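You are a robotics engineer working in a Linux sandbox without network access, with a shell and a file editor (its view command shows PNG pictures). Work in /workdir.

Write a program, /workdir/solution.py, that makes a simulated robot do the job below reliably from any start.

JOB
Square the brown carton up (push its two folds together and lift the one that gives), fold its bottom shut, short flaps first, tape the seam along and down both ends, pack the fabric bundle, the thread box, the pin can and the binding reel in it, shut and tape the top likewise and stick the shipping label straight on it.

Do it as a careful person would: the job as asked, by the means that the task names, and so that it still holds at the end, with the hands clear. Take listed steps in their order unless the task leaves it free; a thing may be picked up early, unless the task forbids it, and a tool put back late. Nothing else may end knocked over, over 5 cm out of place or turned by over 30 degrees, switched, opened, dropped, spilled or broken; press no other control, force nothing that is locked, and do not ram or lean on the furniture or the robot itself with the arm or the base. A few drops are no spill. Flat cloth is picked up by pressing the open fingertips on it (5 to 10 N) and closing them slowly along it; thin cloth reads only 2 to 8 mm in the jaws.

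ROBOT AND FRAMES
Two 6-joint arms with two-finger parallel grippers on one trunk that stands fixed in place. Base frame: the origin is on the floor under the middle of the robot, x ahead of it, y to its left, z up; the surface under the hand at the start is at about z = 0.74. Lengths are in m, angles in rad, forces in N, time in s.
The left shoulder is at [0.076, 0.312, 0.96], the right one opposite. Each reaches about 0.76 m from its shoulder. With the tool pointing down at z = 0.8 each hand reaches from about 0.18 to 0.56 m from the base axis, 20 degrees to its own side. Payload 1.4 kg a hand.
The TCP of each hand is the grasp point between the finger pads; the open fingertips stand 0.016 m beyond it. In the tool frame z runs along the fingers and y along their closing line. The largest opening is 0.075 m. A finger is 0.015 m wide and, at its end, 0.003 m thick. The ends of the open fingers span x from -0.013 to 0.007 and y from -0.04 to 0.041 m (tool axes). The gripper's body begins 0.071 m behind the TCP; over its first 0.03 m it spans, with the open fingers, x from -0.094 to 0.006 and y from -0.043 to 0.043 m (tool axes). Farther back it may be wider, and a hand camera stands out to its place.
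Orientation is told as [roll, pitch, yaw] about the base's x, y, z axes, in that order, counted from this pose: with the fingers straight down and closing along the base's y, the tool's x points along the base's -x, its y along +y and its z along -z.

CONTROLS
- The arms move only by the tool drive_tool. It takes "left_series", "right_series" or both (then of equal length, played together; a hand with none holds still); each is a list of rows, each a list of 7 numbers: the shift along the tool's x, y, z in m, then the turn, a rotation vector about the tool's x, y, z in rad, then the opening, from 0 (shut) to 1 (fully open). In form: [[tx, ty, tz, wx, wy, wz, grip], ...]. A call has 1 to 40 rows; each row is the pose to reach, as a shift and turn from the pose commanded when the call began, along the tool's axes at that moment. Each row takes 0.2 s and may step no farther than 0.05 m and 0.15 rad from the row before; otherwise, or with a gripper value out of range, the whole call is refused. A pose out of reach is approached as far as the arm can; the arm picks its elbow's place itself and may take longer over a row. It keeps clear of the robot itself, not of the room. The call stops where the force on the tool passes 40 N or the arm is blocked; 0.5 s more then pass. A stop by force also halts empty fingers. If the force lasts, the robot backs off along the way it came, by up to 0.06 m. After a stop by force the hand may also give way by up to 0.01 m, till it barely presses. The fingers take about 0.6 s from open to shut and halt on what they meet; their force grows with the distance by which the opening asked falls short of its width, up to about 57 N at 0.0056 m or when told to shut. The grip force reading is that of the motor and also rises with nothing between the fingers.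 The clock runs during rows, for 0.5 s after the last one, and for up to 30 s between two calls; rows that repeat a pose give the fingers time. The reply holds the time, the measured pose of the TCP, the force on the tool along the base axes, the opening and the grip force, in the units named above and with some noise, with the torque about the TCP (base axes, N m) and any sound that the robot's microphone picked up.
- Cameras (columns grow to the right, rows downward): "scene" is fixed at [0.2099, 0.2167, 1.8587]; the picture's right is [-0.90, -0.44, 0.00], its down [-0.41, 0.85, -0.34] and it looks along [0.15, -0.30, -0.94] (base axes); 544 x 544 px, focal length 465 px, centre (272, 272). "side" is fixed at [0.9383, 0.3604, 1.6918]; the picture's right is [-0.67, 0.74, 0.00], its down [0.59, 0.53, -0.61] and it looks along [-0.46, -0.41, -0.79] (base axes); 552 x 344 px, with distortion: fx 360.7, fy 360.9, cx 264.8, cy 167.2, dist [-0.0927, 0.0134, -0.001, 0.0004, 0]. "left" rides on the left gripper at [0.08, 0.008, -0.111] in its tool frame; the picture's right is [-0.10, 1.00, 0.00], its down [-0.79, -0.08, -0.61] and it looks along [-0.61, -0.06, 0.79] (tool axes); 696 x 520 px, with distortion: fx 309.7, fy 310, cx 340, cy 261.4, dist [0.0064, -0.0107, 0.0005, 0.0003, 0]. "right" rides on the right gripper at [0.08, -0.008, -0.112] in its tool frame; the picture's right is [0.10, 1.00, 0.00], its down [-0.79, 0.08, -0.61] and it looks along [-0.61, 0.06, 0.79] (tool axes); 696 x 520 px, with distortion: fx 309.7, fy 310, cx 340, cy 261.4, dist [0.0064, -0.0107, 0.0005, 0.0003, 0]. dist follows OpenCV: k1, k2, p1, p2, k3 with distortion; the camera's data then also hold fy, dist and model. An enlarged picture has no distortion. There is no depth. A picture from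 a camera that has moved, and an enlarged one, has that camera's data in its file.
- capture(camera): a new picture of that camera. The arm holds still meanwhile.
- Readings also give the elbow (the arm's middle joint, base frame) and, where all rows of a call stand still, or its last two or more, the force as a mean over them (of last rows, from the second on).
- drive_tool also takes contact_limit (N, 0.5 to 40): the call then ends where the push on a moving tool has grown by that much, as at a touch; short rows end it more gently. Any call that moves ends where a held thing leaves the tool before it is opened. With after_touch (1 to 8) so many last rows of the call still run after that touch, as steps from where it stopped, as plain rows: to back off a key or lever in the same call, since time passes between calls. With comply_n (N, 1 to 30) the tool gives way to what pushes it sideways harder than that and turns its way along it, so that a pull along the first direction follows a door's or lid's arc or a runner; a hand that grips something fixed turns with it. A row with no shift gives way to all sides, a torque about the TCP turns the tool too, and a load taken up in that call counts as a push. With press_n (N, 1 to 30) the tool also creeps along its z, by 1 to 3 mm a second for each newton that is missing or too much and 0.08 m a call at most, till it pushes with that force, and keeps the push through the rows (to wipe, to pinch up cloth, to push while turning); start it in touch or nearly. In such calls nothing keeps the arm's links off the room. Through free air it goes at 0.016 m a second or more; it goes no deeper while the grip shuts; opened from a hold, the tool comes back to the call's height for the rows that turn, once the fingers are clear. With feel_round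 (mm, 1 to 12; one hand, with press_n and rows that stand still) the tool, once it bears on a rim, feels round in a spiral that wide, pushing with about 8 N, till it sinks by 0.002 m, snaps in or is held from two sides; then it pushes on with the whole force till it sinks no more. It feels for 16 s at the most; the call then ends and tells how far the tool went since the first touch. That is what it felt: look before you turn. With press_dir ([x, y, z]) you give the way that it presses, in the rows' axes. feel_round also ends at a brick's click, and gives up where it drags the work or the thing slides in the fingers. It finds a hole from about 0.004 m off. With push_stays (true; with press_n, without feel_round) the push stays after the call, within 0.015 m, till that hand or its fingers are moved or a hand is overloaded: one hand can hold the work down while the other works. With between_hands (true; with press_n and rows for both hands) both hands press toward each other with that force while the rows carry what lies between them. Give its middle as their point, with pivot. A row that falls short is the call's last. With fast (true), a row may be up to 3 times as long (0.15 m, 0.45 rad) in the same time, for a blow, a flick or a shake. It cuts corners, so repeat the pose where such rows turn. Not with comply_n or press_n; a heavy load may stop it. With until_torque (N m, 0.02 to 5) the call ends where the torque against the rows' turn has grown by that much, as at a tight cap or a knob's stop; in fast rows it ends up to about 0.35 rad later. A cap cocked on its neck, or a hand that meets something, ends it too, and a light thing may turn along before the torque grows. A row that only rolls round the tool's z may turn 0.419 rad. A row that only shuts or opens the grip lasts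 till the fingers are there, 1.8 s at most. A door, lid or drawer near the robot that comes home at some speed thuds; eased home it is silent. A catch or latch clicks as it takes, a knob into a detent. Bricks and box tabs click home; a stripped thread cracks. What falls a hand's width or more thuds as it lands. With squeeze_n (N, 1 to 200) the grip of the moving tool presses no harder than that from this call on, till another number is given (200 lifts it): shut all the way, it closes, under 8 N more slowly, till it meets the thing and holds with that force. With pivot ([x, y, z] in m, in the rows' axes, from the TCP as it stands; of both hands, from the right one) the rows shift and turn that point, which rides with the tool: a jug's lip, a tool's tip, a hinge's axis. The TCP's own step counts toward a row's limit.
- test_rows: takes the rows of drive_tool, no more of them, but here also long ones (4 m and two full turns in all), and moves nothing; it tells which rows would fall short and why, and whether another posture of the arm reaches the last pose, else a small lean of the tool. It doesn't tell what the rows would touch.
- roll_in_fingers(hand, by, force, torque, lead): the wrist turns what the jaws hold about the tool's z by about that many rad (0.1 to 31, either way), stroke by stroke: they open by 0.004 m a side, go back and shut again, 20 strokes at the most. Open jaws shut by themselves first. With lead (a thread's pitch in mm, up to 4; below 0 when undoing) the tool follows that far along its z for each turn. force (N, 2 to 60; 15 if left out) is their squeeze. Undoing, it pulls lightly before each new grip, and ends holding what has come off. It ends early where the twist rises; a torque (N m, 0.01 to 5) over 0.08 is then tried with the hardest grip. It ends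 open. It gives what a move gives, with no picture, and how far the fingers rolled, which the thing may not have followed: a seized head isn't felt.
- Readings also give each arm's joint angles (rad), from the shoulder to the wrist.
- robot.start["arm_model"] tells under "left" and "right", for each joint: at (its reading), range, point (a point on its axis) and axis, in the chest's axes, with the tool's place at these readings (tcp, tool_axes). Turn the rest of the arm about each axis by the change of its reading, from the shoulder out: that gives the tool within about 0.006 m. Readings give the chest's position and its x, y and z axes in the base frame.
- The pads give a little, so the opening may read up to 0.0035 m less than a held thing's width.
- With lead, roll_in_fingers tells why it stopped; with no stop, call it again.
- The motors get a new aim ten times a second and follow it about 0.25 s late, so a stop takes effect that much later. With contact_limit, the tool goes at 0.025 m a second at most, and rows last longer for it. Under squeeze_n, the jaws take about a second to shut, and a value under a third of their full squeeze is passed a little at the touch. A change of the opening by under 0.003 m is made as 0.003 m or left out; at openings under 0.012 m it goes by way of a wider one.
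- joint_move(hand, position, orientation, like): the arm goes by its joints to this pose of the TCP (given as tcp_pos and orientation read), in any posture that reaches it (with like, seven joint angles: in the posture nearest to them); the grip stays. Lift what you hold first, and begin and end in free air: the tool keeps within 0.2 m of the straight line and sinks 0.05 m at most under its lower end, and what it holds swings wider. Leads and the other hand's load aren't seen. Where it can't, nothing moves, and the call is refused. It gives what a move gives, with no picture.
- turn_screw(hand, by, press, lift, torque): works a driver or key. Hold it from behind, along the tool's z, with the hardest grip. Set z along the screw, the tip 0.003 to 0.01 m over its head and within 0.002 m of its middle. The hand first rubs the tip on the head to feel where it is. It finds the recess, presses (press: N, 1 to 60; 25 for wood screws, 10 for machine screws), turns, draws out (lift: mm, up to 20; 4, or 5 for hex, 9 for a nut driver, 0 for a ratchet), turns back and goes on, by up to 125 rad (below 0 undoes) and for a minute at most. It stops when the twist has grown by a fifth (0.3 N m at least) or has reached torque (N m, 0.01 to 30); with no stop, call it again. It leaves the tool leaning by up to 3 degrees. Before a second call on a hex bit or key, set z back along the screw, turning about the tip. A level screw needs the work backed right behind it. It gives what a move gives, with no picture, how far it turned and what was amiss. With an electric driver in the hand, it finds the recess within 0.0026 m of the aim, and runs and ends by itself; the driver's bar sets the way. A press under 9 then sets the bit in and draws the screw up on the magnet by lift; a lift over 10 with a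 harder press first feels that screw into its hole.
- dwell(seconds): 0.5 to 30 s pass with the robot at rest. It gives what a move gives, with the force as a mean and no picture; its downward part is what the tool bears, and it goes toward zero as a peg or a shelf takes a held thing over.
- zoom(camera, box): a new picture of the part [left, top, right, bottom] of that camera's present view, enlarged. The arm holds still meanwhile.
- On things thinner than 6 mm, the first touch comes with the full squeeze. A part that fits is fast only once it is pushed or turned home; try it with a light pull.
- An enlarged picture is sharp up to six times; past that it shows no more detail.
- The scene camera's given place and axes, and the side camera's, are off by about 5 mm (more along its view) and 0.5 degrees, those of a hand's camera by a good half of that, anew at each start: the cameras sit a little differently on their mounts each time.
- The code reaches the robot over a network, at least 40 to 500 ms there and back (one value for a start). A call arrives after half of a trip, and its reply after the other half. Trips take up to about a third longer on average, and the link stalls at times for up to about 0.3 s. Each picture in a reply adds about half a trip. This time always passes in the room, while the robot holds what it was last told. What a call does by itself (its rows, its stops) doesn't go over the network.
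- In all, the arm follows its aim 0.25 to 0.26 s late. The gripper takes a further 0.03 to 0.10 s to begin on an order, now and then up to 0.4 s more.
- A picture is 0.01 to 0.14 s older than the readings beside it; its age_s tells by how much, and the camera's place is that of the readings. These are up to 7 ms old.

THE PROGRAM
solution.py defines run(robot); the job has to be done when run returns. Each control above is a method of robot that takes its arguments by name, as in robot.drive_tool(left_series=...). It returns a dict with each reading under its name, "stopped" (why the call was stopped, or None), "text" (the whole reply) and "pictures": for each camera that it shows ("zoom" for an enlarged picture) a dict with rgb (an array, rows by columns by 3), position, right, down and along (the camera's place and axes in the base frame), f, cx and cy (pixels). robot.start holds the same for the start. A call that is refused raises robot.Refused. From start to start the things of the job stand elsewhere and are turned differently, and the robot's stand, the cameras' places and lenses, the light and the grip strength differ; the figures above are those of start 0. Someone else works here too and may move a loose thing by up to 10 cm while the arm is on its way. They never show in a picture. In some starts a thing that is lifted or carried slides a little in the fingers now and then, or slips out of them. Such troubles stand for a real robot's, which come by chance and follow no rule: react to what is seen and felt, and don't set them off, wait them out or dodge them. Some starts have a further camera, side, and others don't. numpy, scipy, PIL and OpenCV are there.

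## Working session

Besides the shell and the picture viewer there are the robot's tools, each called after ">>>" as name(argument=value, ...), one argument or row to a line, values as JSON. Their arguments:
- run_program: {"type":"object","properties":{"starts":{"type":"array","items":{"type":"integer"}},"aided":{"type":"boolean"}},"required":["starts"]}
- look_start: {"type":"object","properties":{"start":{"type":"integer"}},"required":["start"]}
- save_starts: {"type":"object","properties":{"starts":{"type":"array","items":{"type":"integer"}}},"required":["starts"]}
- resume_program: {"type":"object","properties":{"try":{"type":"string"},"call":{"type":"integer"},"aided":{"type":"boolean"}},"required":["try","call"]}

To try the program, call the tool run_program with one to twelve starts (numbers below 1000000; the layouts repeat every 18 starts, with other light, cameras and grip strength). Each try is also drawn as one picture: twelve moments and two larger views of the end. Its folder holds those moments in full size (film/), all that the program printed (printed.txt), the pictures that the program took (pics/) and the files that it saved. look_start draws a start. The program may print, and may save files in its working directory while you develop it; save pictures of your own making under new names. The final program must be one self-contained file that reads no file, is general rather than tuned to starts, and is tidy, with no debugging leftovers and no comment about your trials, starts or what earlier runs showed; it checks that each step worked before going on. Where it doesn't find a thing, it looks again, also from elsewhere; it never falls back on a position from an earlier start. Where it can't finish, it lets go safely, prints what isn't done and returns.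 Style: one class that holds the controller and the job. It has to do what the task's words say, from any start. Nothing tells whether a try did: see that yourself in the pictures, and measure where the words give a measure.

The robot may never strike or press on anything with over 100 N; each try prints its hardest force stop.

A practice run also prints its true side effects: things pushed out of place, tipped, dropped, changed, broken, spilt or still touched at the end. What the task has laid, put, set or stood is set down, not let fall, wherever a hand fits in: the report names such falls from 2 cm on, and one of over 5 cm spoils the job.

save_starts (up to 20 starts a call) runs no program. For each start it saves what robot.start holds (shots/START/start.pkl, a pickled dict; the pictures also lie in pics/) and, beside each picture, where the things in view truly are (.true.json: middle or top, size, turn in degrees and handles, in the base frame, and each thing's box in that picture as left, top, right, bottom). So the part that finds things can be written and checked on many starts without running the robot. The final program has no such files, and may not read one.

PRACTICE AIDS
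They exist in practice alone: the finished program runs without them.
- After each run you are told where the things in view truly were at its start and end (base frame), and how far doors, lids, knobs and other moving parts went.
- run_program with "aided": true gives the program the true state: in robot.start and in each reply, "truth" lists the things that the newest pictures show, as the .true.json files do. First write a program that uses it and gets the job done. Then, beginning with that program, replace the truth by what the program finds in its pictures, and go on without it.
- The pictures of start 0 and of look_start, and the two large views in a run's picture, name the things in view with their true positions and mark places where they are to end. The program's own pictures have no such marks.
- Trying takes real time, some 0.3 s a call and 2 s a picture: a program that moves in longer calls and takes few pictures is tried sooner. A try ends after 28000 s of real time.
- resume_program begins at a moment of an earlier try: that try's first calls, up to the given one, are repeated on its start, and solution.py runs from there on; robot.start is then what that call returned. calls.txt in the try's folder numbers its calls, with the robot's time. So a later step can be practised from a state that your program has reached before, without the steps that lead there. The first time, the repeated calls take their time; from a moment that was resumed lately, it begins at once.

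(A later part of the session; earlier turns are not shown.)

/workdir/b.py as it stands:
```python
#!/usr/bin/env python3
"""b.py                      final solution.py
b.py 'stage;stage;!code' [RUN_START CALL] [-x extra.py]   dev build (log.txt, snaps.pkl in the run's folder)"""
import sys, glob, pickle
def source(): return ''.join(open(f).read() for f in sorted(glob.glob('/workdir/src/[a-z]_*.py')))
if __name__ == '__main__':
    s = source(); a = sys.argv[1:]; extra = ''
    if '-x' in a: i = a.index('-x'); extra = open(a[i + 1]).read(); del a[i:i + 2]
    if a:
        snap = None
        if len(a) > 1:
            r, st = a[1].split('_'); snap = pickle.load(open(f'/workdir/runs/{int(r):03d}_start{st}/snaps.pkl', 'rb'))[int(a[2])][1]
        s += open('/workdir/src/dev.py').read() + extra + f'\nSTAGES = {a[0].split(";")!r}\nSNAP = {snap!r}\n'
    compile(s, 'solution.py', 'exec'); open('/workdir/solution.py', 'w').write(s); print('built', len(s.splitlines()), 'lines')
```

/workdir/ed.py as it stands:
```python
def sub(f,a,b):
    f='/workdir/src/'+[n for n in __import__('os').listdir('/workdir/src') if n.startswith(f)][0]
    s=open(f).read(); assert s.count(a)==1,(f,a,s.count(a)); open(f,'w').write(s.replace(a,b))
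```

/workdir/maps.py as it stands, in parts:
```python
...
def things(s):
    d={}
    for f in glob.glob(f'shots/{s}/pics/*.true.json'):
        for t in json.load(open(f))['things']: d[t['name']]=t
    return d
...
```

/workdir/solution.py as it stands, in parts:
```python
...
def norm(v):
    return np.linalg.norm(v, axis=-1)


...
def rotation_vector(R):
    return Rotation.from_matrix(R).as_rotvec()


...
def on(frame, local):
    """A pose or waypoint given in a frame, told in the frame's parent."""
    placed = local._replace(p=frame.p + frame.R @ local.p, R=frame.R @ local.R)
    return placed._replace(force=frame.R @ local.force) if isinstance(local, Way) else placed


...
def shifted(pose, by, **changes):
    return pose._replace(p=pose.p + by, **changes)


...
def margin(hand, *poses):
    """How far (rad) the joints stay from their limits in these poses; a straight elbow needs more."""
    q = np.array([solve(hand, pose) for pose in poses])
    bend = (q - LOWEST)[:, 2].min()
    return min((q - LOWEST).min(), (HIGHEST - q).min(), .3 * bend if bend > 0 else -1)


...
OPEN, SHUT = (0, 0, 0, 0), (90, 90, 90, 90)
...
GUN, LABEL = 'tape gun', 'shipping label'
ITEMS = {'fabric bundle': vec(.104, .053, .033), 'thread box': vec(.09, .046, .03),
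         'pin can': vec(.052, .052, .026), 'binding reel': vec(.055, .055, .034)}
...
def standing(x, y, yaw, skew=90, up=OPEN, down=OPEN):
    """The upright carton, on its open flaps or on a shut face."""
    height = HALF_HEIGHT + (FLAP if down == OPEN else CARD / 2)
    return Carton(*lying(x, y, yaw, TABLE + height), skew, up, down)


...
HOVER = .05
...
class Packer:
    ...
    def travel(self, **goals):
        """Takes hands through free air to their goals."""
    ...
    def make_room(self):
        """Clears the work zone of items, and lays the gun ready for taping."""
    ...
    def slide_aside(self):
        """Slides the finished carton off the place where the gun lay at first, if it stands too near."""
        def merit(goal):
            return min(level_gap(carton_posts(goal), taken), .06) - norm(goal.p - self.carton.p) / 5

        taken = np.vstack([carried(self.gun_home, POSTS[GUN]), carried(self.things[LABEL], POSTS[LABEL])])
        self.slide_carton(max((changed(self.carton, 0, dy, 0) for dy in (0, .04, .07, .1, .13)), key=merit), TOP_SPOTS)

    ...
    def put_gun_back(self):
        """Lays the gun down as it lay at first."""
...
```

```bash
cd /workdir && export OMP_NUM_THREADS=1 && python3 - <<'EOF'
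from ed import sub
sub('e','''        """Lifts a thing that has just been found."""
''','''        """Lifts a thing that has just been found."""
        def viewpoint(way):
            """With the camera over the gun's handle, the hub shows well only from higher up."""
            return above(hand, way, .11) if name == GUN and grasp.R[0, 0] < 0 else shifted(way, Z * HOVER)

''')
sub('e',"self.travel(**{hand: shifted(on(self.things[name], grasp), Z * HOVER)})","self.travel(**{hand: viewpoint(on(self.things[name], grasp))})")
EOF
cat > g2.py <<'EOF'
_ab=above; EZ=[]
def above(hand,way,h):
    r=_ab(hand,way,h)
    if h==.11: EZ.append((int(np.degrees(norm(rotation_vector(r.R@way.R.T)))),round(float(margin(hand,r)),2)))
    return r
def report(self):
    self.make_room(); self.things={k:v for k,v in self.things.items() if k not in ITEMS}
    self.carton=standing(*self.bench.p[:2],20,90,SHUT,SHUT)
    self.slide_aside(); self.put_gun_back(); print(EZ,end=' ',flush=True)
EOF
Q=-q timeout 560 python3 dr.py '!exec(open("g2.py").read(),globals());!report(self)' | tr '\n' ' '; echo; python3 b.py && python3 lint.py | cut -c1-60; diff final_098.py solution.py; cp solution.py final_100.py
```

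```text
[(0, 0.2), (0, 0.2), (0, 0.2), (0, 0.15), (0, 0.15), (0, 0.15)] [(0, 0.36), (0, 0.36), (0, 0.36), (0, 0.5), (0, 0.5), (0, 0.5)] 0: 92s  1: 99s  [(0, 0.21), (0, 0.21), (0, 0.21), (0, 0.33), (0, 0.33), (0, 0.33)] 2: 96s  [(0, 0.3), (0, 0.3), (0, 0.3), (0, 0.5), (0, 0.5), (0, 0.5)] 3: 134s  [(0, 0.25), (0, 0.25), (0, 0.25), (0, 0.38), (0, 0.38), (0, 0.38)] 4: 48s  [(0, 0.11), (0, 0.11), (0, 0.11), (0, 0.15), (0, 0.15), (0, 0.15)] 5: 74s  [(0, 0.12), (0, 0.12), (0, 0.12), (0, 0.12), (0, 0.12), (0, 0.12)] 6: 73s  [(0, 0.23), (0, 0.23), (0, 0.23), (0, 0.14), (0, 0.14), (0, 0.14)] 7: 128s  [(0, 0.22), (0, 0.22), (0, 0.22), (0, 0.15), (0, 0.15), (0, 0.15)] 8: 76s  [(0, 0.25), (0, 0.25), (0, 0.25), (0, 0.11), (0, 0.11), (0, 0.11)] 9: 70s  [(0, 0.22), (0, 0.22), (0, 0.22), (0, 0.14), (0, 0.14), (0, 0.14)] 10: 129s  [(0, 0.23), (0, 0.23), (0, 0.23), (0, 0.14), (0, 0.14), (0, 0.14)] 11: 102s  [(0, 0.22), (0, 0.22), (0, 0.22), (0, 0.15), (0, 0.15), (0, 0.15)] 12: 90s  [(0, 0.14), (0, 0.14), (0, 0.14), (0, 0.44), (0, 0.44), (0, 0.44)] 13: 88s  [(0, 0.07), (0, 0.07), (0, 0.07), (0, 0.15), (0, 0.15), (0, 0.15)] 14: 91s  [(0, 0.4), (0, 0.4), (0, 0.4), (0, 0.48), (0, 0.48), (0, 0.48)] 15: 116s relocate/pick feeder left 0.011; pick/grip feeder left 0.011 [(0, 0.33), (0, 0.33), (0, 0.33), (0, 0.41), (0, 0.41), (0, 0.41)] 16: 94s  [(0, 0.36), (0, 0.36), (0, 0.36), (0, 0.5), (0, 0.5), (0, 0.5)] 17: 91s  
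built 2027 lines
no doc: ['__init__', 'read_joints', 'pose', 'opening', 'tcp'
no doc: ['vec', 'norm', 'unit', 'sin', 'cos', 'bearing', 'ro
1442a1443,1446
>         def viewpoint(way):
>             """With the camera over the gun's handle, the hub shows well only from higher up."""
>             return above(hand, way, .11) if name == GUN and grasp.R[0, 0] < 0 else shifted(way, Z * HOVER)
> 
1447c1451
<             self.travel(**{hand: shifted(on(self.things[name], grasp), Z * HOVER)})
---
>             self.travel(**{hand: viewpoint(on(self.things[name], grasp))})
```

>>> run_program(
  starts=[264,265,266,268,269,271,272,274,277,280,281,295],
)

```text
start 264: the program ran to its end; ended at 1125 s after 505 calls; force stops 0; side effects: none; picture: runs/100_start264/film.png
truly, at the start (base frame, m): fabric bundle middle [0.444, 0.317, 0.756], turned -88.0 degrees; brown carton inside top [0.491, 0.115, 0.821], turned -92.0 degrees; thread box middle [0.534, 0.31, 0.755], turned -98.0 degrees; pin can middle [0.394, -0.249, 0.753], turned -139.0 degrees; binding reel middle [0.389, -0.336, 0.757], turned 57.0 degrees; shipping label middle [0.625, 0.311, 0.815], turned -92.0 degrees; brown carton back bottom flap middle [0.439, -0.039, 0.751], turned to 0.0 degrees (shut 90.0, open 0.0); brown carton right bottom flap middle [0.442, -0.063, 0.744], turned to -0.0 degrees (shut 90.0, open 0.0); brown carton left bottom flap middle [0.45, 0.14, 0.748], turned to 0.0 degrees (shut 90.0, open 0.0); brown carton front bottom flap middle [0.445, 0.117, 0.742], turned to 0.0 degrees (shut 90.0, open 0.0); brown carton left wall middle [0.53, 0.137, 0.748], turned to 2.0 degrees (shut 90.0, open 0.0); brown carton back wall middle [0.522, -0.043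, 0.751], turned to 178.0 degrees (shut 90.0, open 0.0); brown carton right wall middle [0.521, -0.066, 0.744], turned to 2.0 degrees (shut 90.0, open 0.0); brown carton left top flap middle [0.609, 0.133, 0.748], turned to 0.0 degrees (shut 90.0, open 0.0); brown carton right top flap middle [0.6, -0.07, 0.744], turned to -0.0 degrees (shut 90.0, open 0.0); brown carton back top flap middle [0.605, -0.046, 0.751], turned to 0.0 degrees (shut 90.0, open 0.0)
truly, at the end (base frame, m): brown carton middle [0.525, 0.009, 0.785], turned -67.0 degrees; fabric bundle middle [0.474, 0.026, 0.763], turned 111.0 degrees; brown carton inside top [0.451, -0.022, 0.748], turned -67.0 degrees; thread box middle [0.413, 0.008, 0.762], turned 111.0 degrees; pin can middle [0.515, -0.063, 0.76], turned 62.0 degrees; binding reel middle [0.453, -0.072, 0.764], turned 167.0 degrees; shipping label middle [0.417, -0.032, 0.831], turned -158.0 degrees
truly, parts that move: brown carton back bottom flap turns from 90 (shut) to 0 (open) degrees: 0 at the start, -7.6 to 90.3 on the way, 90 at the end; brown carton right bottom flap turns from 90 (shut) to 0 (open) degrees: -0 at the start, -0.3 to 145.1 on the way, 89.7 at the end; brown carton left bottom flap turns from 90 (shut) to 0 (open) degrees: 0 at the start, 0 to 144.7 on the way, 89.7 at the end; brown carton front bottom flap turns from 90 (shut) to 0 (open) degrees: 0 at the start, -1.5 to 90.3 on the way, 90 at the end; brown carton left wall turns from 90 (shut) to 0 (open) degrees: 2 at the start, 2 to 135 on the way, 89.8 at the end; brown carton back wall turns from 90 (shut) to 0 (open) degrees: 178 at the start, 45 to 178 on the way, 90.2 at the end; brown carton right wall turns from 90 (shut) to 0 (open) degrees: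 2 at the start, 2 to 135 on the way, 89.8 at the end; brown carton left top flap turns from 90 (shut) to 0 (open) degrees: 0 at the start, -1.3 to 123.2 on the way, 89.9 at the end
Trying again, as the fabric bundle has moved.

start 265: the program ran to its end; ended at 1123 s after 538 calls; force stops 1, the hardest at 40 N; side effects: none; picture: runs/100_start265/film.png
truly, at the start (base frame, m): brown carton middle [0.491, -0.038, 0.742], turned -88.0 degrees; fabric bundle middle [0.422, 0.314, 0.756], turned -84.0 degrees; brown carton inside top [0.454, -0.039, 0.821], turned -88.0 degrees; thread box middle [0.502, 0.275, 0.755], turned -89.0 degrees; pin can middle [0.34, -0.222, 0.753], turned -51.0 degrees; binding reel middle [0.329, -0.363, 0.757], turned 93.0 degrees; shipping label middle [0.608, 0.28, 0.815], turned -102.0 degrees; brown carton back bottom flap middle [0.414, -0.197, 0.751], turned to 0.0 degrees (shut 90.0, open 0.0); brown carton front bottom flap middle [0.408, -0.041, 0.742], turned to 0.0 degrees (shut 90.0, open 0.0); brown carton right bottom flap middle [0.419, -0.22, 0.744], turned to -0.0 degrees (shut 90.0, open 0.0); brown carton left bottom flap middle [0.411, -0.017, 0.748], turned to 0.0 degrees (shut 90.0, open 0.0); brown carton back wall middle [0.498, -0.193, 0.751], turned to 178.0 degrees (shut 90.0, open 0.0); brown carton right wall middle [0.498, -0.217, 0.744], turned to 2.0 degrees (shut 90.0, open 0.0); brown carton left wall middle [0.49, -0.014, 0.748], turned to 2.0 degrees (shut 90.0, open 0.0); brown carton back top flap middle [0.581, -0.19, 0.751], turned to 0.0 degrees (shut 90.0, open 0.0); brown carton right top flap middle [0.578, -0.214, 0.744], turned to -0.0 degrees (shut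 90.0, open 0.0)
truly, at the end (base frame, m): brown carton middle [0.534, 0.008, 0.785], turned -65.0 degrees; fabric bundle middle [0.478, 0.028, 0.763], turned 113.0 degrees; brown carton inside top [0.461, -0.025, 0.748], turned -65.0 degrees; pin can middle [0.523, -0.065, 0.76], turned -58.0 degrees; binding reel middle [0.464, -0.078, 0.764], turned -155.0 degrees; shipping label middle [0.424, -0.035, 0.831], turned -155.0 degrees
truly, parts that move: brown carton back bottom flap turns from 90 (shut) to 0 (open) degrees: 0 at the start, -8 to 90.3 on the way, 90 at the end; brown carton front bottom flap turns from 90 (shut) to 0 (open) degrees: 0 at the start, -5.2 to 90.3 on the way, 90 at the end; brown carton right bottom flap turns from 90 (shut) to 0 (open) degrees: -0 at the start, -0 to 147.7 on the way, 89.7 at the end; brown carton left bottom flap turns from 90 (shut) to 0 (open) degrees: 0 at the start, -0.6 to 145.3 on the way, 89.7 at the end; brown carton back wall turns from 90 (shut) to 0 (open) degrees: 178 at the start, 45 to 178 on the way, 90.2 at the end; brown carton right wall turns from 90 (shut) to 0 (open) degrees: 2 at the start, 2 to 135 on the way, 89.8 at the end; brown carton left wall turns from 90 (shut) to 0 (open) degrees: 2 at the start, 2 to 135 on the way, 89.8 at the end; brown carton back top flap turns from 90 (shut) to 0 (open) degrees: 0 at the start, -6.5 to 90.3 on the way, 90.2 at the end
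Trying again, as a move was stopped in row 3 (right hand): the force on the tool passed its limit at 40 N (the readings are from after the stop); the commanded pose is now the measured one.
Trying again, as a thing has slipped out of the jaws.

start 266: the program ran to its end; ended at 1198 s after 523 calls; force stops 1, the hardest at 40 N; side effects: none; picture: runs/100_start266/film.png
truly, at the start (base frame, m): brown carton middle [0.516, 0.067, 0.742], turned -67.0 degrees; fabric bundle middle [0.509, 0.45, 0.756], turned 23.0 degrees; brown carton inside top [0.481, 0.053, 0.821], turned -67.0 degrees; thread box middle [0.574, 0.257, 0.755], turned -94.0 degrees; pin can middle [0.399, -0.131, 0.753], turned 34.0 degrees; binding reel middle [0.38, -0.292, 0.757], turned -103.0 degrees; shipping label middle [0.696, 0.252, 0.815], turned -69.0 degrees; brown carton front bottom flap middle [0.439, 0.035, 0.742], turned to 0.0 degrees (shut 90.0, open 0.0); brown carton left bottom flap middle [0.433, 0.059, 0.748], turned to 0.0 degrees (shut 90.0, open 0.0); brown carton back bottom flap middle [0.499, -0.109, 0.751], turned to 0.0 degrees (shut 90.0, open 0.0); brown carton left wall middle [0.507, 0.089, 0.748], turned to 2.0 degrees (shut 90.0, open 0.0); brown carton right bottom flap middle [0.511, -0.129, 0.744], turned to -0.0 degrees (shut 90.0, open 0.0); brown carton left top flap middle [0.58, 0.12, 0.748], turned to 0.0 degrees (shut 90.0, open 0.0); brown carton front top flap middle [0.593, 0.099, 0.742], turned to 0.0 degrees (shut 90.0, open 0.0); brown carton back wall middle [0.576, -0.077, 0.751], turned to 178.0 degrees (shut 90.0, open 0.0); label feeder middle [0.72, 0.262, 0.777], turned -69.0 degrees
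truly, at the end (base frame, m): brown carton middle [0.522, 0.007, 0.785], turned -65.0 degrees; fabric bundle middle [0.47, 0.033, 0.763], turned -64.0 degrees; brown carton inside top [0.45, -0.027, 0.748], turned -65.0 degrees; thread box middle [0.416, -0.003, 0.762], turned 120.0 degrees; pin can middle [0.51, -0.068, 0.76], turned -32.0 degrees; binding reel middle [0.448, -0.079, 0.764], turned 13.0 degrees; shipping label middle [0.414, -0.034, 0.831], turned -154.0 degrees
truly, parts that move: brown carton front bottom flap turns from 90 (shut) to 0 (open) degrees: 0 at the start, -2.1 to 90.3 on the way, 90 at the end; brown carton left bottom flap turns from 90 (shut) to 0 (open) degrees: 0 at the start, -0.7 to 145.8 on the way, 89.7 at the end; brown carton back bottom flap turns from 90 (shut) to 0 (open) degrees: 0 at the start, -7.6 to 90.3 on the way, 90 at the end; brown carton left wall turns from 90 (shut) to 0 (open) degrees: 2 at the start, 2 to 135 on the way, 89.8 at the end; brown carton right bottom flap turns from 90 (shut) to 0 (open) degrees: -0 at the start, -0 to 145.3 on the way, 89.8 at the end; brown carton left top flap turns from 90 (shut) to 0 (open) degrees: 0 at the start, -1.8 to 122.7 on the way, 89.9 at the end; brown carton front top flap turns from 90 (shut) to 0 (open) degrees: 0 at the start, -13.4 to 90.3 on the way, 90.2 at the end; brown carton back wall turns from 90 (shut) to 0 (open) degrees: 178 at the start, 45 to 178 on the way, 90.2 at the end
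Trying again, as a move was stopped in row 3 (right hand): the force on the tool passed its limit at 40 N (the readings are from after the stop); the commanded pose is now the measured one.

start 268: the program ran to its end; ended at 1133 s after 516 calls; force stops 1, the hardest at 40 N; side effects: none; picture: runs/100_start268/film.png
truly, at the start (base frame, m): brown carton middle [0.484, 0.08, 0.742], turned -98.0 degrees; fabric bundle middle [0.419, 0.29, 0.756], turned -94.0 degrees; brown carton inside top [0.447, 0.085, 0.821], turned -98.0 degrees; thread box middle [0.508, 0.275, 0.755], turned -104.0 degrees; pin can middle [0.347, -0.233, 0.753], turned -98.0 degrees; binding reel middle [0.34, -0.339, 0.757], turned -108.0 degrees; shipping label middle [0.599, 0.268, 0.815], turned -98.0 degrees; brown carton back bottom flap middle [0.38, -0.063, 0.751], turned to 0.0 degrees (shut 90.0, open 0.0); brown carton back wall middle [0.462, -0.075, 0.751], turned to 178.0 degrees (shut 90.0, open 0.0); brown carton left bottom flap middle [0.408, 0.114, 0.748], turned to 0.0 degrees (shut 90.0, open 0.0); brown carton front bottom flap middle [0.401, 0.091, 0.742], turned to 0.0 degrees (shut 90.0, open 0.0); brown carton back top flap middle [0.545, -0.086, 0.751], turned to 0.0 degrees (shut 90.0, open 0.0); brown carton left wall middle [0.487, 0.103, 0.748], turned to 2.0 degrees (shut 90.0, open 0.0); brown carton front top flap middle [0.566, 0.068, 0.742], turned to 0.0 degrees (shut 90.0, open 0.0); brown carton left top flap middle [0.566, 0.092, 0.748], turned to 0.0 degrees (shut 90.0, open 0.0); label feeder middle [0.624, 0.264, 0.777], turned -98.0 degrees
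truly, at the end (base frame, m): brown carton middle [0.519, 0.005, 0.785], turned -66.0 degrees; fabric bundle middle [0.464, 0.017, 0.763], turned 112.0 degrees; brown carton inside top [0.446, -0.028, 0.748], turned -66.0 degrees; pin can middle [0.512, -0.064, 0.76], turned 111.0 degrees; binding reel middle [0.451, -0.08, 0.764], turned 9.0 degrees; shipping label middle [0.411, -0.038, 0.831], turned -156.0 degrees
truly, parts that move: brown carton back bottom flap turns from 90 (shut) to 0 (open) degrees: 0 at the start, -8 to 90.3 on the way, 90 at the end; brown carton back wall turns from 90 (shut) to 0 (open) degrees: 178 at the start, 45 to 178 on the way, 90.3 at the end; brown carton left bottom flap turns from 90 (shut) to 0 (open) degrees: 0 at the start, 0 to 145 on the way, 89.7 at the end; brown carton front bottom flap turns from 90 (shut) to 0 (open) degrees: 0 at the start, -4.7 to 90.3 on the way, 90 at the end; brown carton back top flap turns from 90 (shut) to 0 (open) degrees: 0 at the start, -6.8 to 90.3 on the way, 90.2 at the end; brown carton left wall turns from 90 (shut) to 0 (open) degrees: 2 at the start, 2 to 135 on the way, 89.7 at the end; brown carton front top flap turns from 90 (shut) to 0 (open) degrees: 0 at the start, -12.9 to 90.3 on the way, 90.2 at the end; brown carton left top flap turns from 90 (shut) to 0 (open) degrees: 0 at the start, -1.8 to 123.6 on the way, 89.9 at the end
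Trying again, as a move was stopped in row 3 (right hand): the force on the tool passed its limit at 40 N (the readings are from after the stop); the commanded pose is now the measured one.

start 269: the program ran to its end; ended at 1151 s after 520 calls; force stops 1, the hardest at 40 N; side effects: none; picture: runs/100_start269/film.png
truly, at the start (base frame, m): brown carton middle [0.473, 0.062, 0.742], turned -107.0 degrees; fabric bundle middle [0.392, 0.315, 0.756], turned -156.0 degrees; brown carton inside top [0.437, 0.074, 0.821], turned -107.0 degrees; thread box middle [0.502, 0.271, 0.755], turned -95.0 degrees; pin can middle [0.314, -0.215, 0.753], turned -69.0 degrees; binding reel middle [0.297, -0.307, 0.757], turned -115.0 degrees; shipping label middle [0.596, 0.237, 0.815], turned -97.0 degrees; brown carton back bottom flap middle [0.347, -0.062, 0.751], turned to 0.0 degrees (shut 90.0, open 0.0); brown carton left bottom flap middle [0.404, 0.108, 0.748], turned to 0.0 degrees (shut 90.0, open 0.0); brown carton back wall middle [0.427, -0.087, 0.751], turned to 178.0 degrees (shut 90.0, open 0.0); brown carton right wall middle [0.419, -0.109, 0.744], turned to 2.0 degrees (shut 90.0, open 0.0); brown carton front bottom flap middle [0.393, 0.087, 0.742], turned to 0.0 degrees (shut 90.0, open 0.0); brown carton left wall middle [0.48, 0.085, 0.748], turned to 2.0 degrees (shut 90.0, open 0.0); brown carton right top flap middle [0.495, -0.133, 0.744], turned to -0.0 degrees (shut 90.0, open 0.0); brown carton back top flap middle [0.506, -0.111, 0.751], turned to 0.0 degrees (shut 90.0, open 0.0); brown carton left top flap middle [0.556, 0.061, 0.748], turned to 0.0 degrees (shut 90.0, open 0.0)
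truly, at the end (base frame, m): brown carton middle [0.533, -0.013, 0.785], turned -66.0 degrees; fabric bundle middle [0.477, 0.001, 0.763], turned 111.0 degrees; brown carton inside top [0.46, -0.046, 0.748], turned -66.0 degrees; thread box middle [0.418, -0.022, 0.762], turned 111.0 degrees; pin can middle [0.522, -0.082, 0.76], turned -68.0 degrees; binding reel middle [0.466, -0.095, 0.764], turned -3.0 degrees; shipping label middle [0.423, -0.056, 0.831], turned -156.0 degrees
truly, parts that move: brown carton back bottom flap turns from 90 (shut) to 0 (open) degrees: 0 at the start, -7.7 to 90.3 on the way, 90 at the end; brown carton left bottom flap turns from 90 (shut) to 0 (open) degrees: 0 at the start, 0 to 146.6 on the way, 89.7 at the end; brown carton back wall turns from 90 (shut) to 0 (open) degrees: 178 at the start, 45 to 178 on the way, 90.3 at the end; brown carton right wall turns from 90 (shut) to 0 (open) degrees: 2 at the start, 2 to 135 on the way, 89.7 at the end; brown carton front bottom flap turns from 90 (shut) to 0 (open) degrees: 0 at the start, -3.4 to 90.3 on the way, 90 at the end; brown carton left wall turns from 90 (shut) to 0 (open) degrees: 2 at the start, 2 to 135 on the way, 89.7 at the end; brown carton right top flap turns from 90 (shut) to 0 (open) degrees: -0 at the start, -0 to 122.6 on the way, 89.9 at the end; brown carton back top flap turns from 90 (shut) to 0 (open) degrees: 0 at the start, -7.5 to 90.3 on the way, 90.2 at the end
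Trying again, as a move was stopped in row 3 (left hand): the force on the tool passed its limit at 40 N (the readings are from after the stop); the commanded pose is now the measured one.

start 271: the program ran to its end; ended at 1058 s after 524 calls; force stops 0; side effects: none; picture: runs/100_start271/film.png
truly, at the start (base frame, m): brown carton middle [0.429, 0.179, 0.742], turned -57.0 degrees; fabric bundle middle [0.265, 0.421, 0.756], turned -73.0 degrees; brown carton inside top [0.397, 0.158, 0.821], turned -57.0 degrees; thread box middle [0.398, 0.448, 0.755], turned -110.0 degrees; pin can middle [0.427, -0.296, 0.753], turned -135.0 degrees; binding reel middle [0.397, -0.185, 0.757], turned 115.0 degrees; shipping label middle [0.538, 0.452, 0.815], turned -113.0 degrees; brown carton left wall middle [0.416, 0.199, 0.748], turned to 2.0 degrees (shut 90.0, open 0.0); brown carton left bottom flap middle [0.349, 0.156, 0.748], turned to 0.0 degrees (shut 90.0, open 0.0); brown carton left top flap middle [0.483, 0.242, 0.748], turned to 0.0 degrees (shut 90.0, open 0.0); brown carton back bottom flap middle [0.443, 0.003, 0.751], turned to 0.0 degrees (shut 90.0, open 0.0); brown carton front bottom flap middle [0.359, 0.134, 0.742], turned to 0.0 degrees (shut 90.0, open 0.0); brown carton front top flap middle [0.499, 0.224, 0.742], turned to 0.0 degrees (shut 90.0, open 0.0); brown carton right bottom flap middle [0.459, -0.015, 0.744], turned to -0.0 degrees (shut 90.0, open 0.0); label feeder middle [0.561, 0.441, 0.777], turned -113.0 degrees; brown carton back wall middle [0.513, 0.048, 0.751], turned to 178.0 degrees (shut 90.0, open 0.0)
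truly, at the end (base frame, m): brown carton middle [0.538, 0.065, 0.785], turned -71.0 degrees; fabric bundle middle [0.482, 0.088, 0.763], turned 109.0 degrees; brown carton inside top [0.463, 0.039, 0.748], turned -71.0 degrees; thread box middle [0.422, 0.073, 0.762], turned 108.0 degrees; pin can middle [0.525, 0.0, 0.76], turned 78.0 degrees; binding reel middle [0.465, -0.009, 0.764], turned -166.0 degrees; shipping label middle [0.428, 0.026, 0.831], turned -161.0 degrees
truly, parts that move: brown carton left wall turns from 90 (shut) to 0 (open) degrees: 2 at the start, 2 to 135 on the way, 89.8 at the end; brown carton left bottom flap turns from 90 (shut) to 0 (open) degrees: 0 at the start, 0 to 146.7 on the way, 89.7 at the end; brown carton left top flap turns from 90 (shut) to 0 (open) degrees: 0 at the start, -1.2 to 123.6 on the way, 89.9 at the end; brown carton back bottom flap turns from 90 (shut) to 0 (open) degrees: 0 at the start, -7.8 to 90.3 on the way, 90 at the end; brown carton front bottom flap turns from 90 (shut) to 0 (open) degrees: 0 at the start, -3.3 to 90.3 on the way, 90 at the end; brown carton front top flap turns from 90 (shut) to 0 (open) degrees: 0 at the start, -13.7 to 90.3 on the way, 90.2 at the end; brown carton right bottom flap turns from 90 (shut) to 0 (open) degrees: -0 at the start, -0.9 to 144 on the way, 89.7 at the end; brown carton back wall turns from 90 (shut) to 0 (open) degrees: 178 at the start, 45 to 178 on the way, 90.2 at the end

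start 272: the program ran to its end; ended at 1061 s after 511 calls; force stops 0; side effects: none; picture: runs/100_start272/film.png
truly, at the start (base frame, m): brown carton middle [0.49, 0.083, 0.742], turned -75.0 degrees; fabric bundle middle [0.476, 0.303, 0.756], turned 105.0 degrees; brown carton inside top [0.454, 0.073, 0.821], turned -75.0 degrees; thread box middle [0.567, 0.275, 0.755], turned -106.0 degrees; pin can middle [0.44, -0.234, 0.753], turned -104.0 degrees; binding reel middle [0.41, -0.359, 0.757], turned -60.0 degrees; shipping label middle [0.651, 0.254, 0.815], turned -96.0 degrees; brown carton back bottom flap middle [0.451, -0.09, 0.751], turned to 0.0 degrees (shut 90.0, open 0.0); brown carton right bottom flap middle [0.461, -0.112, 0.744], turned to -0.0 degrees (shut 90.0, open 0.0); brown carton front bottom flap middle [0.41, 0.061, 0.742], turned to 0.0 degrees (shut 90.0, open 0.0); brown carton left bottom flap middle [0.408, 0.084, 0.748], turned to 0.0 degrees (shut 90.0, open 0.0); brown carton back wall middle [0.532, -0.068, 0.751], turned to 178.0 degrees (shut 90.0, open 0.0); brown carton left wall middle [0.484, 0.105, 0.748], turned to 2.0 degrees (shut 90.0, open 0.0); brown carton back top flap middle [0.612, -0.046, 0.751], turned to 0.0 degrees (shut 90.0, open 0.0); brown carton front top flap middle [0.571, 0.105, 0.742], turned to 0.0 degrees (shut 90.0, open 0.0); brown carton left top flap middle [0.561, 0.126, 0.748], turned to 0.0 degrees (shut 90.0, open 0.0)
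truly, at the end (base frame, m): brown carton middle [0.524, -0.005, 0.785], turned -67.0 degrees; fabric bundle middle [0.469, 0.013, 0.763], turned -67.0 degrees; brown carton inside top [0.45, -0.037, 0.748], turned -67.0 degrees; thread box middle [0.412, -0.009, 0.762], turned 116.0 degrees; pin can middle [0.515, -0.076, 0.76], turned 54.0 degrees; shipping label middle [0.416, -0.05, 0.831], turned -157.0 degrees
truly, parts that move: brown carton back bottom flap turns from 90 (shut) to 0 (open) degrees: 0 at the start, -7.3 to 90.3 on the way, 90 at the end; brown carton right bottom flap turns from 90 (shut) to 0 (open) degrees: -0 at the start, -0.5 to 141.2 on the way, 89.8 at the end; brown carton front bottom flap turns from 90 (shut) to 0 (open) degrees: 0 at the start, -5.2 to 90.3 on the way, 90 at the end; brown carton left bottom flap turns from 90 (shut) to 0 (open) degrees: 0 at the start, 0 to 137.4 on the way, 89.7 at the end; brown carton back wall turns from 90 (shut) to 0 (open) degrees: 178 at the start, 45 to 178 on the way, 90.2 at the end; brown carton left wall turns from 90 (shut) to 0 (open) degrees: 2 at the start, 2 to 135 on the way, 89.8 at the end; brown carton back top flap turns from 90 (shut) to 0 (open) degrees: 0 at the start, -6.9 to 90.3 on the way, 90.2 at the end; brown carton front top flap turns from 90 (shut) to 0 (open) degrees: 0 at the start, -14.7 to 90.3 on the way, 90.2 at the end
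Trying again, as the fabric bundle has moved.

start 274: the program ran to its end; ended at 1159 s after 520 calls; force stops 1, the hardest at 40 N; side effects: none; picture: runs/100_start274/film.png
truly, at the start (base frame, m): brown carton middle [0.449, 0.078, 0.742], turned -89.0 degrees; fabric bundle middle [0.431, 0.345, 0.756], turned -139.0 degrees; brown carton inside top [0.411, 0.078, 0.821], turned -89.0 degrees; thread box middle [0.568, 0.265, 0.755], turned -95.0 degrees; pin can middle [0.378, -0.235, 0.753], turned -85.0 degrees; binding reel middle [0.378, -0.338, 0.757], turned -12.0 degrees; shipping label middle [0.672, 0.247, 0.815], turned -115.0 degrees; brown carton back bottom flap middle [0.368, -0.079, 0.751], turned to 0.0 degrees (shut 90.0, open 0.0); brown carton back wall middle [0.451, -0.077, 0.751], turned to 178.0 degrees (shut 90.0, open 0.0); brown carton front bottom flap middle [0.366, 0.077, 0.742], turned to 0.0 degrees (shut 90.0, open 0.0); brown carton left bottom flap middle [0.369, 0.101, 0.748], turned to 0.0 degrees (shut 90.0, open 0.0); brown carton left wall middle [0.449, 0.102, 0.748], turned to 2.0 degrees (shut 90.0, open 0.0); brown carton back top flap middle [0.534, -0.076, 0.751], turned to 0.0 degrees (shut 90.0, open 0.0); brown carton front top flap middle [0.532, 0.08, 0.742], turned to 0.0 degrees (shut 90.0, open 0.0); brown carton left top flap middle [0.528, 0.103, 0.748], turned to 0.0 degrees (shut 90.0, open 0.0); red tape gun middle [0.599, -0.28, 0.769], turned 1.0 degrees
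truly, at the end (base frame, m): brown carton middle [0.536, 0.011, 0.785], turned -70.0 degrees; fabric bundle middle [0.485, 0.033, 0.763], turned 109.0 degrees; brown carton inside top [0.461, -0.017, 0.748], turned -70.0 degrees; thread box middle [0.425, 0.011, 0.762], turned 111.0 degrees; pin can middle [0.519, -0.059, 0.76], turned 116.0 degrees; binding reel middle [0.457, -0.069, 0.764], turned 97.0 degrees; shipping label middle [0.425, -0.024, 0.831], turned -160.0 degrees
truly, parts that move: brown carton back bottom flap turns from 90 (shut) to 0 (open) degrees: 0 at the start, -7.1 to 90.3 on the way, 90 at the end; brown carton back wall turns from 90 (shut) to 0 (open) degrees: 178 at the start, 45 to 178 on the way, 90.5 at the end; brown carton front bottom flap turns from 90 (shut) to 0 (open) degrees: 0 at the start, -4.6 to 90.3 on the way, 90 at the end; brown carton left bottom flap turns from 90 (shut) to 0 (open) degrees: 0 at the start, 0 to 143.2 on the way, 89.7 at the end; brown carton left wall turns from 90 (shut) to 0 (open) degrees: 2 at the start, 2 to 135 on the way, 89.5 at the end; brown carton back top flap turns from 90 (shut) to 0 (open) degrees: 0 at the start, -6.5 to 90.3 on the way, 90.2 at the end; brown carton front top flap turns from 90 (shut) to 0 (open) degrees: 0 at the start, -12.9 to 90.3 on the way, 90.2 at the end; brown carton left top flap turns from 90 (shut) to 0 (open) degrees: 0 at the start, -1.2 to 123.6 on the way, 89.9 at the end
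Trying again, as a thing has slipped out of the jaws.
Trying again, as a move was stopped in row 5 (right hand): the force on the tool passed its limit at 40 N (the readings are from after the stop); the commanded pose is now the measured one.

start 277: the program ran to its end; ended at 1070 s after 522 calls; force stops 0; side effects: none; picture: runs/100_start277/film.png
truly, at the start (base frame, m): fabric bundle middle [0.33, 0.446, 0.756], turned -74.0 degrees; brown carton inside top [0.425, 0.262, 0.821], turned -78.0 degrees; thread box middle [0.419, 0.462, 0.755], turned -84.0 degrees; pin can middle [0.412, -0.06, 0.753], turned 99.0 degrees; binding reel middle [0.416, -0.18, 0.757], turned -67.0 degrees; shipping label middle [0.507, 0.485, 0.815], turned -78.0 degrees; brown carton left bottom flap middle [0.379, 0.276, 0.748], turned to 0.0 degrees (shut 90.0, open 0.0); brown carton front bottom flap middle [0.38, 0.252, 0.742], turned to 0.0 degrees (shut 90.0, open 0.0); brown carton left wall middle [0.457, 0.292, 0.748], turned to 2.0 degrees (shut 90.0, open 0.0); brown carton back bottom flap middle [0.411, 0.1, 0.751], turned to 0.0 degrees (shut 90.0, open 0.0); brown carton left top flap middle [0.535, 0.308, 0.748], turned to 0.0 degrees (shut 90.0, open 0.0); brown carton right bottom flap middle [0.419, 0.077, 0.744], turned to -0.0 degrees (shut 90.0, open 0.0); brown carton front top flap middle [0.543, 0.286, 0.742], turned to 0.0 degrees (shut 90.0, open 0.0); brown carton back wall middle [0.493, 0.116, 0.751], turned to 178.0 degrees (shut 90.0, open 0.0); label feeder middle [0.533, 0.49, 0.777], turned -78.0 degrees; brown carton right wall middle [0.497, 0.093, 0.744], turned to 2.0 degrees (shut 90.0, open 0.0)
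truly, at the end (base frame, m): brown carton middle [0.539, 0.075, 0.785], turned -68.0 degrees; fabric bundle middle [0.481, 0.095, 0.763], turned 110.0 degrees; brown carton inside top [0.465, 0.045, 0.748], turned -68.0 degrees; thread box middle [0.424, 0.077, 0.762], turned 110.0 degrees; pin can middle [0.528, 0.011, 0.76], turned 30.0 degrees; binding reel middle [0.467, 0.001, 0.764], turned -18.0 degrees; shipping label middle [0.43, 0.035, 0.831], turned -158.0 degrees; label feeder middle [0.533, 0.49, 0.777], turned -78.0 degrees
truly, parts that move: brown carton left bottom flap turns from 90 (shut) to 0 (open) degrees: 0 at the start, 0 to 147.1 on the way, 89.7 at the end; brown carton front bottom flap turns from 90 (shut) to 0 (open) degrees: 0 at the start, -3.1 to 90.3 on the way, 90 at the end; brown carton left wall turns from 90 (shut) to 0 (open) degrees: 2 at the start, 2 to 135 on the way, 89.7 at the end; brown carton back bottom flap turns from 90 (shut) to 0 (open) degrees: 0 at the start, -7.6 to 90.3 on the way, 90 at the end; brown carton left top flap turns from 90 (shut) to 0 (open) degrees: 0 at the start, -1.2 to 123.6 on the way, 89.9 at the end; brown carton right bottom flap turns from 90 (shut) to 0 (open) degrees: -0 at the start, -0.7 to 139.5 on the way, 89.8 at the end; brown carton front top flap turns from 90 (shut) to 0 (open) degrees: 0 at the start, -15.8 to 90.3 on the way, 90.2 at the end; brown carton back wall turns from 90 (shut) to 0 (open) degrees: 178 at the start, 45 to 178 on the way, 90.3 at the end

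start 280: the program ran to its end; ended at 1247 s after 547 calls; force stops 0; side effects: none; picture: runs/100_start280/film.png
truly, at the start (base frame, m): brown carton middle [0.516, 0.257, 0.742], turned -86.0 degrees; fabric bundle middle [0.41, 0.45, 0.756], turned -82.0 degrees; brown carton inside top [0.478, 0.254, 0.821], turned -86.0 degrees; thread box middle [0.5, 0.453, 0.755], turned -92.0 degrees; pin can middle [0.399, -0.073, 0.753], turned 116.0 degrees; binding reel middle [0.435, -0.223, 0.757], turned -34.0 degrees; shipping label middle [0.59, 0.464, 0.815], turned -86.0 degrees; brown carton back bottom flap middle [0.443, 0.096, 0.751], turned to 0.0 degrees (shut 90.0, open 0.0); brown carton right bottom flap middle [0.448, 0.072, 0.744], turned to -0.0 degrees (shut 90.0, open 0.0); brown carton back wall middle [0.526, 0.101, 0.751], turned to 178.0 degrees (shut 90.0, open 0.0); brown carton front bottom flap middle [0.433, 0.251, 0.742], turned to 0.0 degrees (shut 90.0, open 0.0); brown carton left bottom flap middle [0.435, 0.275, 0.748], turned to 0.0 degrees (shut 90.0, open 0.0); brown carton back top flap middle [0.609, 0.106, 0.751], turned to 0.0 degrees (shut 90.0, open 0.0); brown carton left wall middle [0.514, 0.28, 0.748], turned to 2.0 degrees (shut 90.0, open 0.0)
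truly, at the end (base frame, m): brown carton middle [0.536, 0.041, 0.785], turned -67.0 degrees; fabric bundle middle [0.482, 0.06, 0.763], turned 111.0 degrees; brown carton inside top [0.462, 0.011, 0.748], turned -67.0 degrees; thread box middle [0.425, 0.037, 0.762], turned 112.0 degrees; pin can middle [0.528, -0.023, 0.76], turned -175.0 degrees; binding reel middle [0.466, -0.037, 0.764], turned -16.0 degrees; shipping label middle [0.427, 0.0, 0.831], turned -158.0 degrees
truly, parts that move: brown carton back bottom flap turns from 90 (shut) to 0 (open) degrees: 0 at the start, -8.6 to 90.3 on the way, 90 at the end; brown carton right bottom flap turns from 90 (shut) to 0 (open) degrees: -0 at the start, -0.3 to 141.3 on the way, 89.7 at the end; brown carton back wall turns from 90 (shut) to 0 (open) degrees: 178 at the start, 45 to 178 on the way, 90.3 at the end; brown carton front bottom flap turns from 90 (shut) to 0 (open) degrees: 0 at the start, -3.6 to 90.3 on the way, 90 at the end; brown carton left bottom flap turns from 90 (shut) to 0 (open) degrees: 0 at the start, 0 to 147.4 on the way, 89.7 at the end; brown carton back top flap turns from 90 (shut) to 0 (open) degrees: 0 at the start, -5.6 to 90.3 on the way, 90.2 at the end; brown carton left wall turns from 90 (shut) to 0 (open) degrees: 2 at the start, 2 to 135 on the way, 89.7 at the end; brown carton left top flap turns from 90 (shut) to 0 (open) degrees: 0 at the start, -1.2 to 123.6 on the way, 89.9 at the end
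Trying again, as the jaws have missed the binding reel.

start 281: the program ran to its end; ended at 1153 s after 515 calls; force stops 0; side effects: none; picture: runs/100_start281/film.png
truly, at the start (base frame, m): brown carton middle [0.536, 0.155, 0.742], turned -112.0 degrees; fabric bundle middle [0.29, 0.394, 0.756], turned 111.0 degrees; brown carton inside top [0.501, 0.169, 0.821], turned -112.0 degrees; thread box middle [0.337, 0.273, 0.755], turned -86.0 degrees; pin can middle [0.419, -0.115, 0.753], turned -60.0 degrees; binding reel middle [0.475, -0.225, 0.757], turned -65.0 degrees; shipping label middle [0.479, 0.455, 0.815], turned -91.0 degrees; label feeder middle [0.505, 0.454, 0.777], turned -91.0 degrees; brown carton left bottom flap middle [0.471, 0.206, 0.748], turned to 0.0 degrees (shut 90.0, open 0.0); brown carton front bottom flap middle [0.458, 0.186, 0.742], turned to 0.0 degrees (shut 90.0, open 0.0); brown carton left wall middle [0.545, 0.177, 0.748], turned to 2.0 degrees (shut 90.0, open 0.0); brown carton back bottom flap middle [0.4, 0.041, 0.751], turned to 0.0 degrees (shut 90.0, open 0.0); brown carton right bottom flap middle [0.395, 0.018, 0.744], turned to -0.0 degrees (shut 90.0, open 0.0); brown carton left top flap middle [0.618, 0.147, 0.748], turned to 0.0 degrees (shut 90.0, open 0.0); brown carton front top flap middle [0.613, 0.124, 0.742], turned to 0.0 degrees (shut 90.0, open 0.0); brown carton back wall middle [0.477, 0.01, 0.751], turned to 178.0 degrees (shut 90.0, open 0.0)
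truly, at the end (base frame, m): brown carton middle [0.54, 0.011, 0.785], turned -69.0 degrees; fabric bundle middle [0.487, 0.027, 0.763], turned -70.0 degrees; brown carton inside top [0.465, -0.018, 0.748], turned -69.0 degrees; thread box middle [0.426, 0.01, 0.762], turned 112.0 degrees; pin can middle [0.526, -0.062, 0.76], turned -100.0 degrees; shipping label middle [0.428, -0.028, 0.831], turned -160.0 degrees; label feeder middle [0.505, 0.454, 0.777], turned -91.0 degrees
truly, parts that move: brown carton left bottom flap turns from 90 (shut) to 0 (open) degrees: 0 at the start, 0 to 145.4 on the way, 89.7 at the end; brown carton front bottom flap turns from 90 (shut) to 0 (open) degrees: 0 at the start, -4.6 to 90.3 on the way, 90 at the end; brown carton left wall turns from 90 (shut) to 0 (open) degrees: 2 at the start, 2 to 135 on the way, 89.8 at the end; brown carton back bottom flap turns from 90 (shut) to 0 (open) degrees: 0 at the start, -7.6 to 90.3 on the way, 90 at the end; brown carton right bottom flap turns from 90 (shut) to 0 (open) degrees: -0 at the start, -0 to 145.6 on the way, 89.8 at the end; brown carton left top flap turns from 90 (shut) to 0 (open) degrees: 0 at the start, -1 to 123.6 on the way, 89.9 at the end; brown carton front top flap turns from 90 (shut) to 0 (open) degrees: 0 at the start, -12.2 to 90.3 on the way, 90.2 at the end; brown carton back wall turns from 90 (shut) to 0 (open) degrees: 178 at the start, 45 to 178 on the way, 90.2 at the end

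start 295: the program ran to its end; ended at 1185 s after 543 calls; force stops 0; side effects: none; picture: runs/100_start295/film.png
truly, at the start (base frame, m): fabric bundle middle [0.33, 0.446, 0.756], turned -74.0 degrees; brown carton inside top [0.425, 0.262, 0.821], turned -78.0 degrees; thread box middle [0.419, 0.462, 0.755], turned -84.0 degrees; pin can middle [0.412, -0.06, 0.753], turned 99.0 degrees; binding reel middle [0.416, -0.18, 0.757], turned -67.0 degrees; shipping label middle [0.507, 0.485, 0.815], turned -78.0 degrees; brown carton back bottom flap middle [0.411, 0.1, 0.751], turned to 0.0 degrees (shut 90.0, open 0.0); brown carton right bottom flap middle [0.419, 0.077, 0.744], turned to -0.0 degrees (shut 90.0, open 0.0); brown carton back wall middle [0.493, 0.116, 0.751], turned to 178.0 degrees (shut 90.0, open 0.0); brown carton front bottom flap middle [0.38, 0.252, 0.742], turned to 0.0 degrees (shut 90.0, open 0.0); brown carton left bottom flap middle [0.379, 0.276, 0.748], turned to 0.0 degrees (shut 90.0, open 0.0); brown carton back top flap middle [0.574, 0.133, 0.751], turned to 0.0 degrees (shut 90.0, open 0.0); brown carton left wall middle [0.457, 0.292, 0.748], turned to 2.0 degrees (shut 90.0, open 0.0); label feeder middle [0.533, 0.49, 0.777], turned -78.0 degrees; brown carton front top flap middle [0.543, 0.286, 0.742], turned to 0.0 degrees (shut 90.0, open 0.0); brown carton left top flap middle [0.535, 0.308, 0.748], turned to 0.0 degrees (shut 90.0, open 0.0)
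truly, at the end (base frame, m): brown carton middle [0.539, 0.074, 0.785], turned -69.0 degrees; fabric bundle middle [0.484, 0.091, 0.763], turned 108.0 degrees; brown carton inside top [0.465, 0.045, 0.748], turned -69.0 degrees; thread box middle [0.425, 0.077, 0.762], turned 110.0 degrees; pin can middle [0.53, 0.002, 0.76], turned 27.0 degrees; binding reel middle [0.466, -0.007, 0.764], turned -167.0 degrees; shipping label middle [0.431, 0.032, 0.831], turned -159.0 degrees; label feeder middle [0.533, 0.49, 0.777], turned -79.0 degrees
truly, parts that move: brown carton back bottom flap turns from 90 (shut) to 0 (open) degrees: 0 at the start, -7.4 to 90.3 on the way, 90 at the end; brown carton right bottom flap turns from 90 (shut) to 0 (open) degrees: -0 at the start, -0.9 to 143.7 on the way, 89.7 at the end; brown carton back wall turns from 90 (shut) to 0 (open) degrees: 178 at the start, 45 to 178 on the way, 90.3 at the end; brown carton front bottom flap turns from 90 (shut) to 0 (open) degrees: 0 at the start, -4.7 to 90.3 on the way, 90 at the end; brown carton left bottom flap turns from 90 (shut) to 0 (open) degrees: 0 at the start, 0 to 146.6 on the way, 89.7 at the end; brown carton back top flap turns from 90 (shut) to 0 (open) degrees: 0 at the start, -6.6 to 90.3 on the way, 90.2 at the end; brown carton left wall turns from 90 (shut) to 0 (open) degrees: 2 at the start, 2 to 135 on the way, 89.7 at the end; brown carton front top flap turns from 90 (shut) to 0 (open) degrees: 0 at the start, -13.5 to 90.3 on the way, 90.2 at the end
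```

```bash
cd /workdir && export OMP_NUM_THREADS=1 && cat > t_open.py <<'EOF'
"""durations of the drive calls of each attempt at opening (first long run of short drive calls)"""
import glob,sys
for d in sorted(sum([glob.glob('runs/'+a) for a in sys.argv[1:]],[])):
    c=[(float(l.split()[1]),l.split()[3]) for l in open(d+'/calls.txt')]; runs=[[]]
    for (t0,_),(t,k) in zip(c,c[1:]):
        if k in('zoom','capture'): runs.append([])
        else: runs[-1].append((t,round(t-t0,1) if k=='drive_tool' else 'J'))
    out=[]
    for r in runs:
        x=[v for _,v in r]
        if len(x)>=8 and all(v!='J' and 1.2<v<2.9 for v in x[1:6]) and r[0][0]<330 and x[0]!='J' and x[0]>3.5 and 1.9<x[1]<2.8 and x[2]<x[1] and 'zoom'==c[[t for t,_ in c].index(r[0][0])-1][1]: out.append(f'@{r[0][0]:.0f} '+' '.join(map(str,x[4:])))
    print(d[-3:],' || '.join(out[:2 if 'force' in open(d+'/printed.txt').read() else 1]) if __import__('os').path.exists(d+'/printed.txt') else out[:1])
EOF
python3 t_open.py '100_*'; echo; python3 t_open.py '097_*'
```

```text
264 @192 1.7 2.0 1.9 6.0 5.2 1.3 4.4
265 @209 1.7 1.8 1.7 1.7 1.4 1.5 1.5 3.9 J J || @239 1.7 1.9 1.7 6.0 5.3 1.3 3.6
266 @206 1.9 2.0 1.9 1.8 1.6 1.6 1.6 4.2 J J || @240 1.8 2.1 1.8 6.2 5.3 1.4 4.0
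268 @225 1.9 2.0 1.8 1.8 1.5 1.6 1.5 3.9 J J || @256 1.8 2.0 1.8 6.2 5.2 1.4 6.3
269 @229 1.8 1.9 1.7 1.7 0.9 1.3 1.5 3.9 J J || @258 1.7 1.9 1.8 5.5 5.2 1.5 3.6
271 @174 1.6 1.8 1.5 1.2 5.6 5.2 1.2 3.6
272 @212 1.7 1.8 1.7 1.3 5.9 5.3 1.2 3.7
274 @187 1.7 2.0 2.1 1.5 1.5 1.6 4.0 J J || @217 1.8 2.0 1.8 6.0 5.4 1.3 4.4
277 @195 1.6 1.8 1.5 5.8 5.3 1.1 3.8
280 @231 1.8 2.0 1.8 1.4 5.8 5.3 1.3 4.0
281 @207 1.7 2.0 1.8 6.0 5.4 1.4 3.9
295 @224 1.7 1.9 1.7 6.0 5.3 1.4 3.9

234 @195 1.9 2.1 1.8 1.4 5.9 5.4 1.4 3.6
235 @156 1.6 1.7 1.6 5.9 5.3 1.2 3.7
236 @214 1.6 1.8 1.7 1.2 5.7 5.2 1.3 6.3
237 @224 1.7 2.0 2.0 1.3 5.7 5.2 1.4 4.1
238 @139 1.6 1.9 1.6 1.3 5.5 5.1 1.2 6.5
239 @156 1.6 1.8 1.6 1.2 5.4 5.0 1.2 3.6
240 @205 1.9 2.1 1.8 5.9 5.3 1.4 3.9
241 @216 2.0 2.1 2.1 6.1 5.5 1.5 4.0
242 @173 1.8 1.9 1.7 5.9 5.4 1.3 6.4
243 @176 1.7 1.8 1.9 1.3 1.6 5.5 5.1 1.3 4.0
244 @214 1.8 2.0 1.9 6.1 5.2 1.4 4.0
245 @225 1.6 1.9 1.6 1.2 5.7 5.4 1.3 3.9
```

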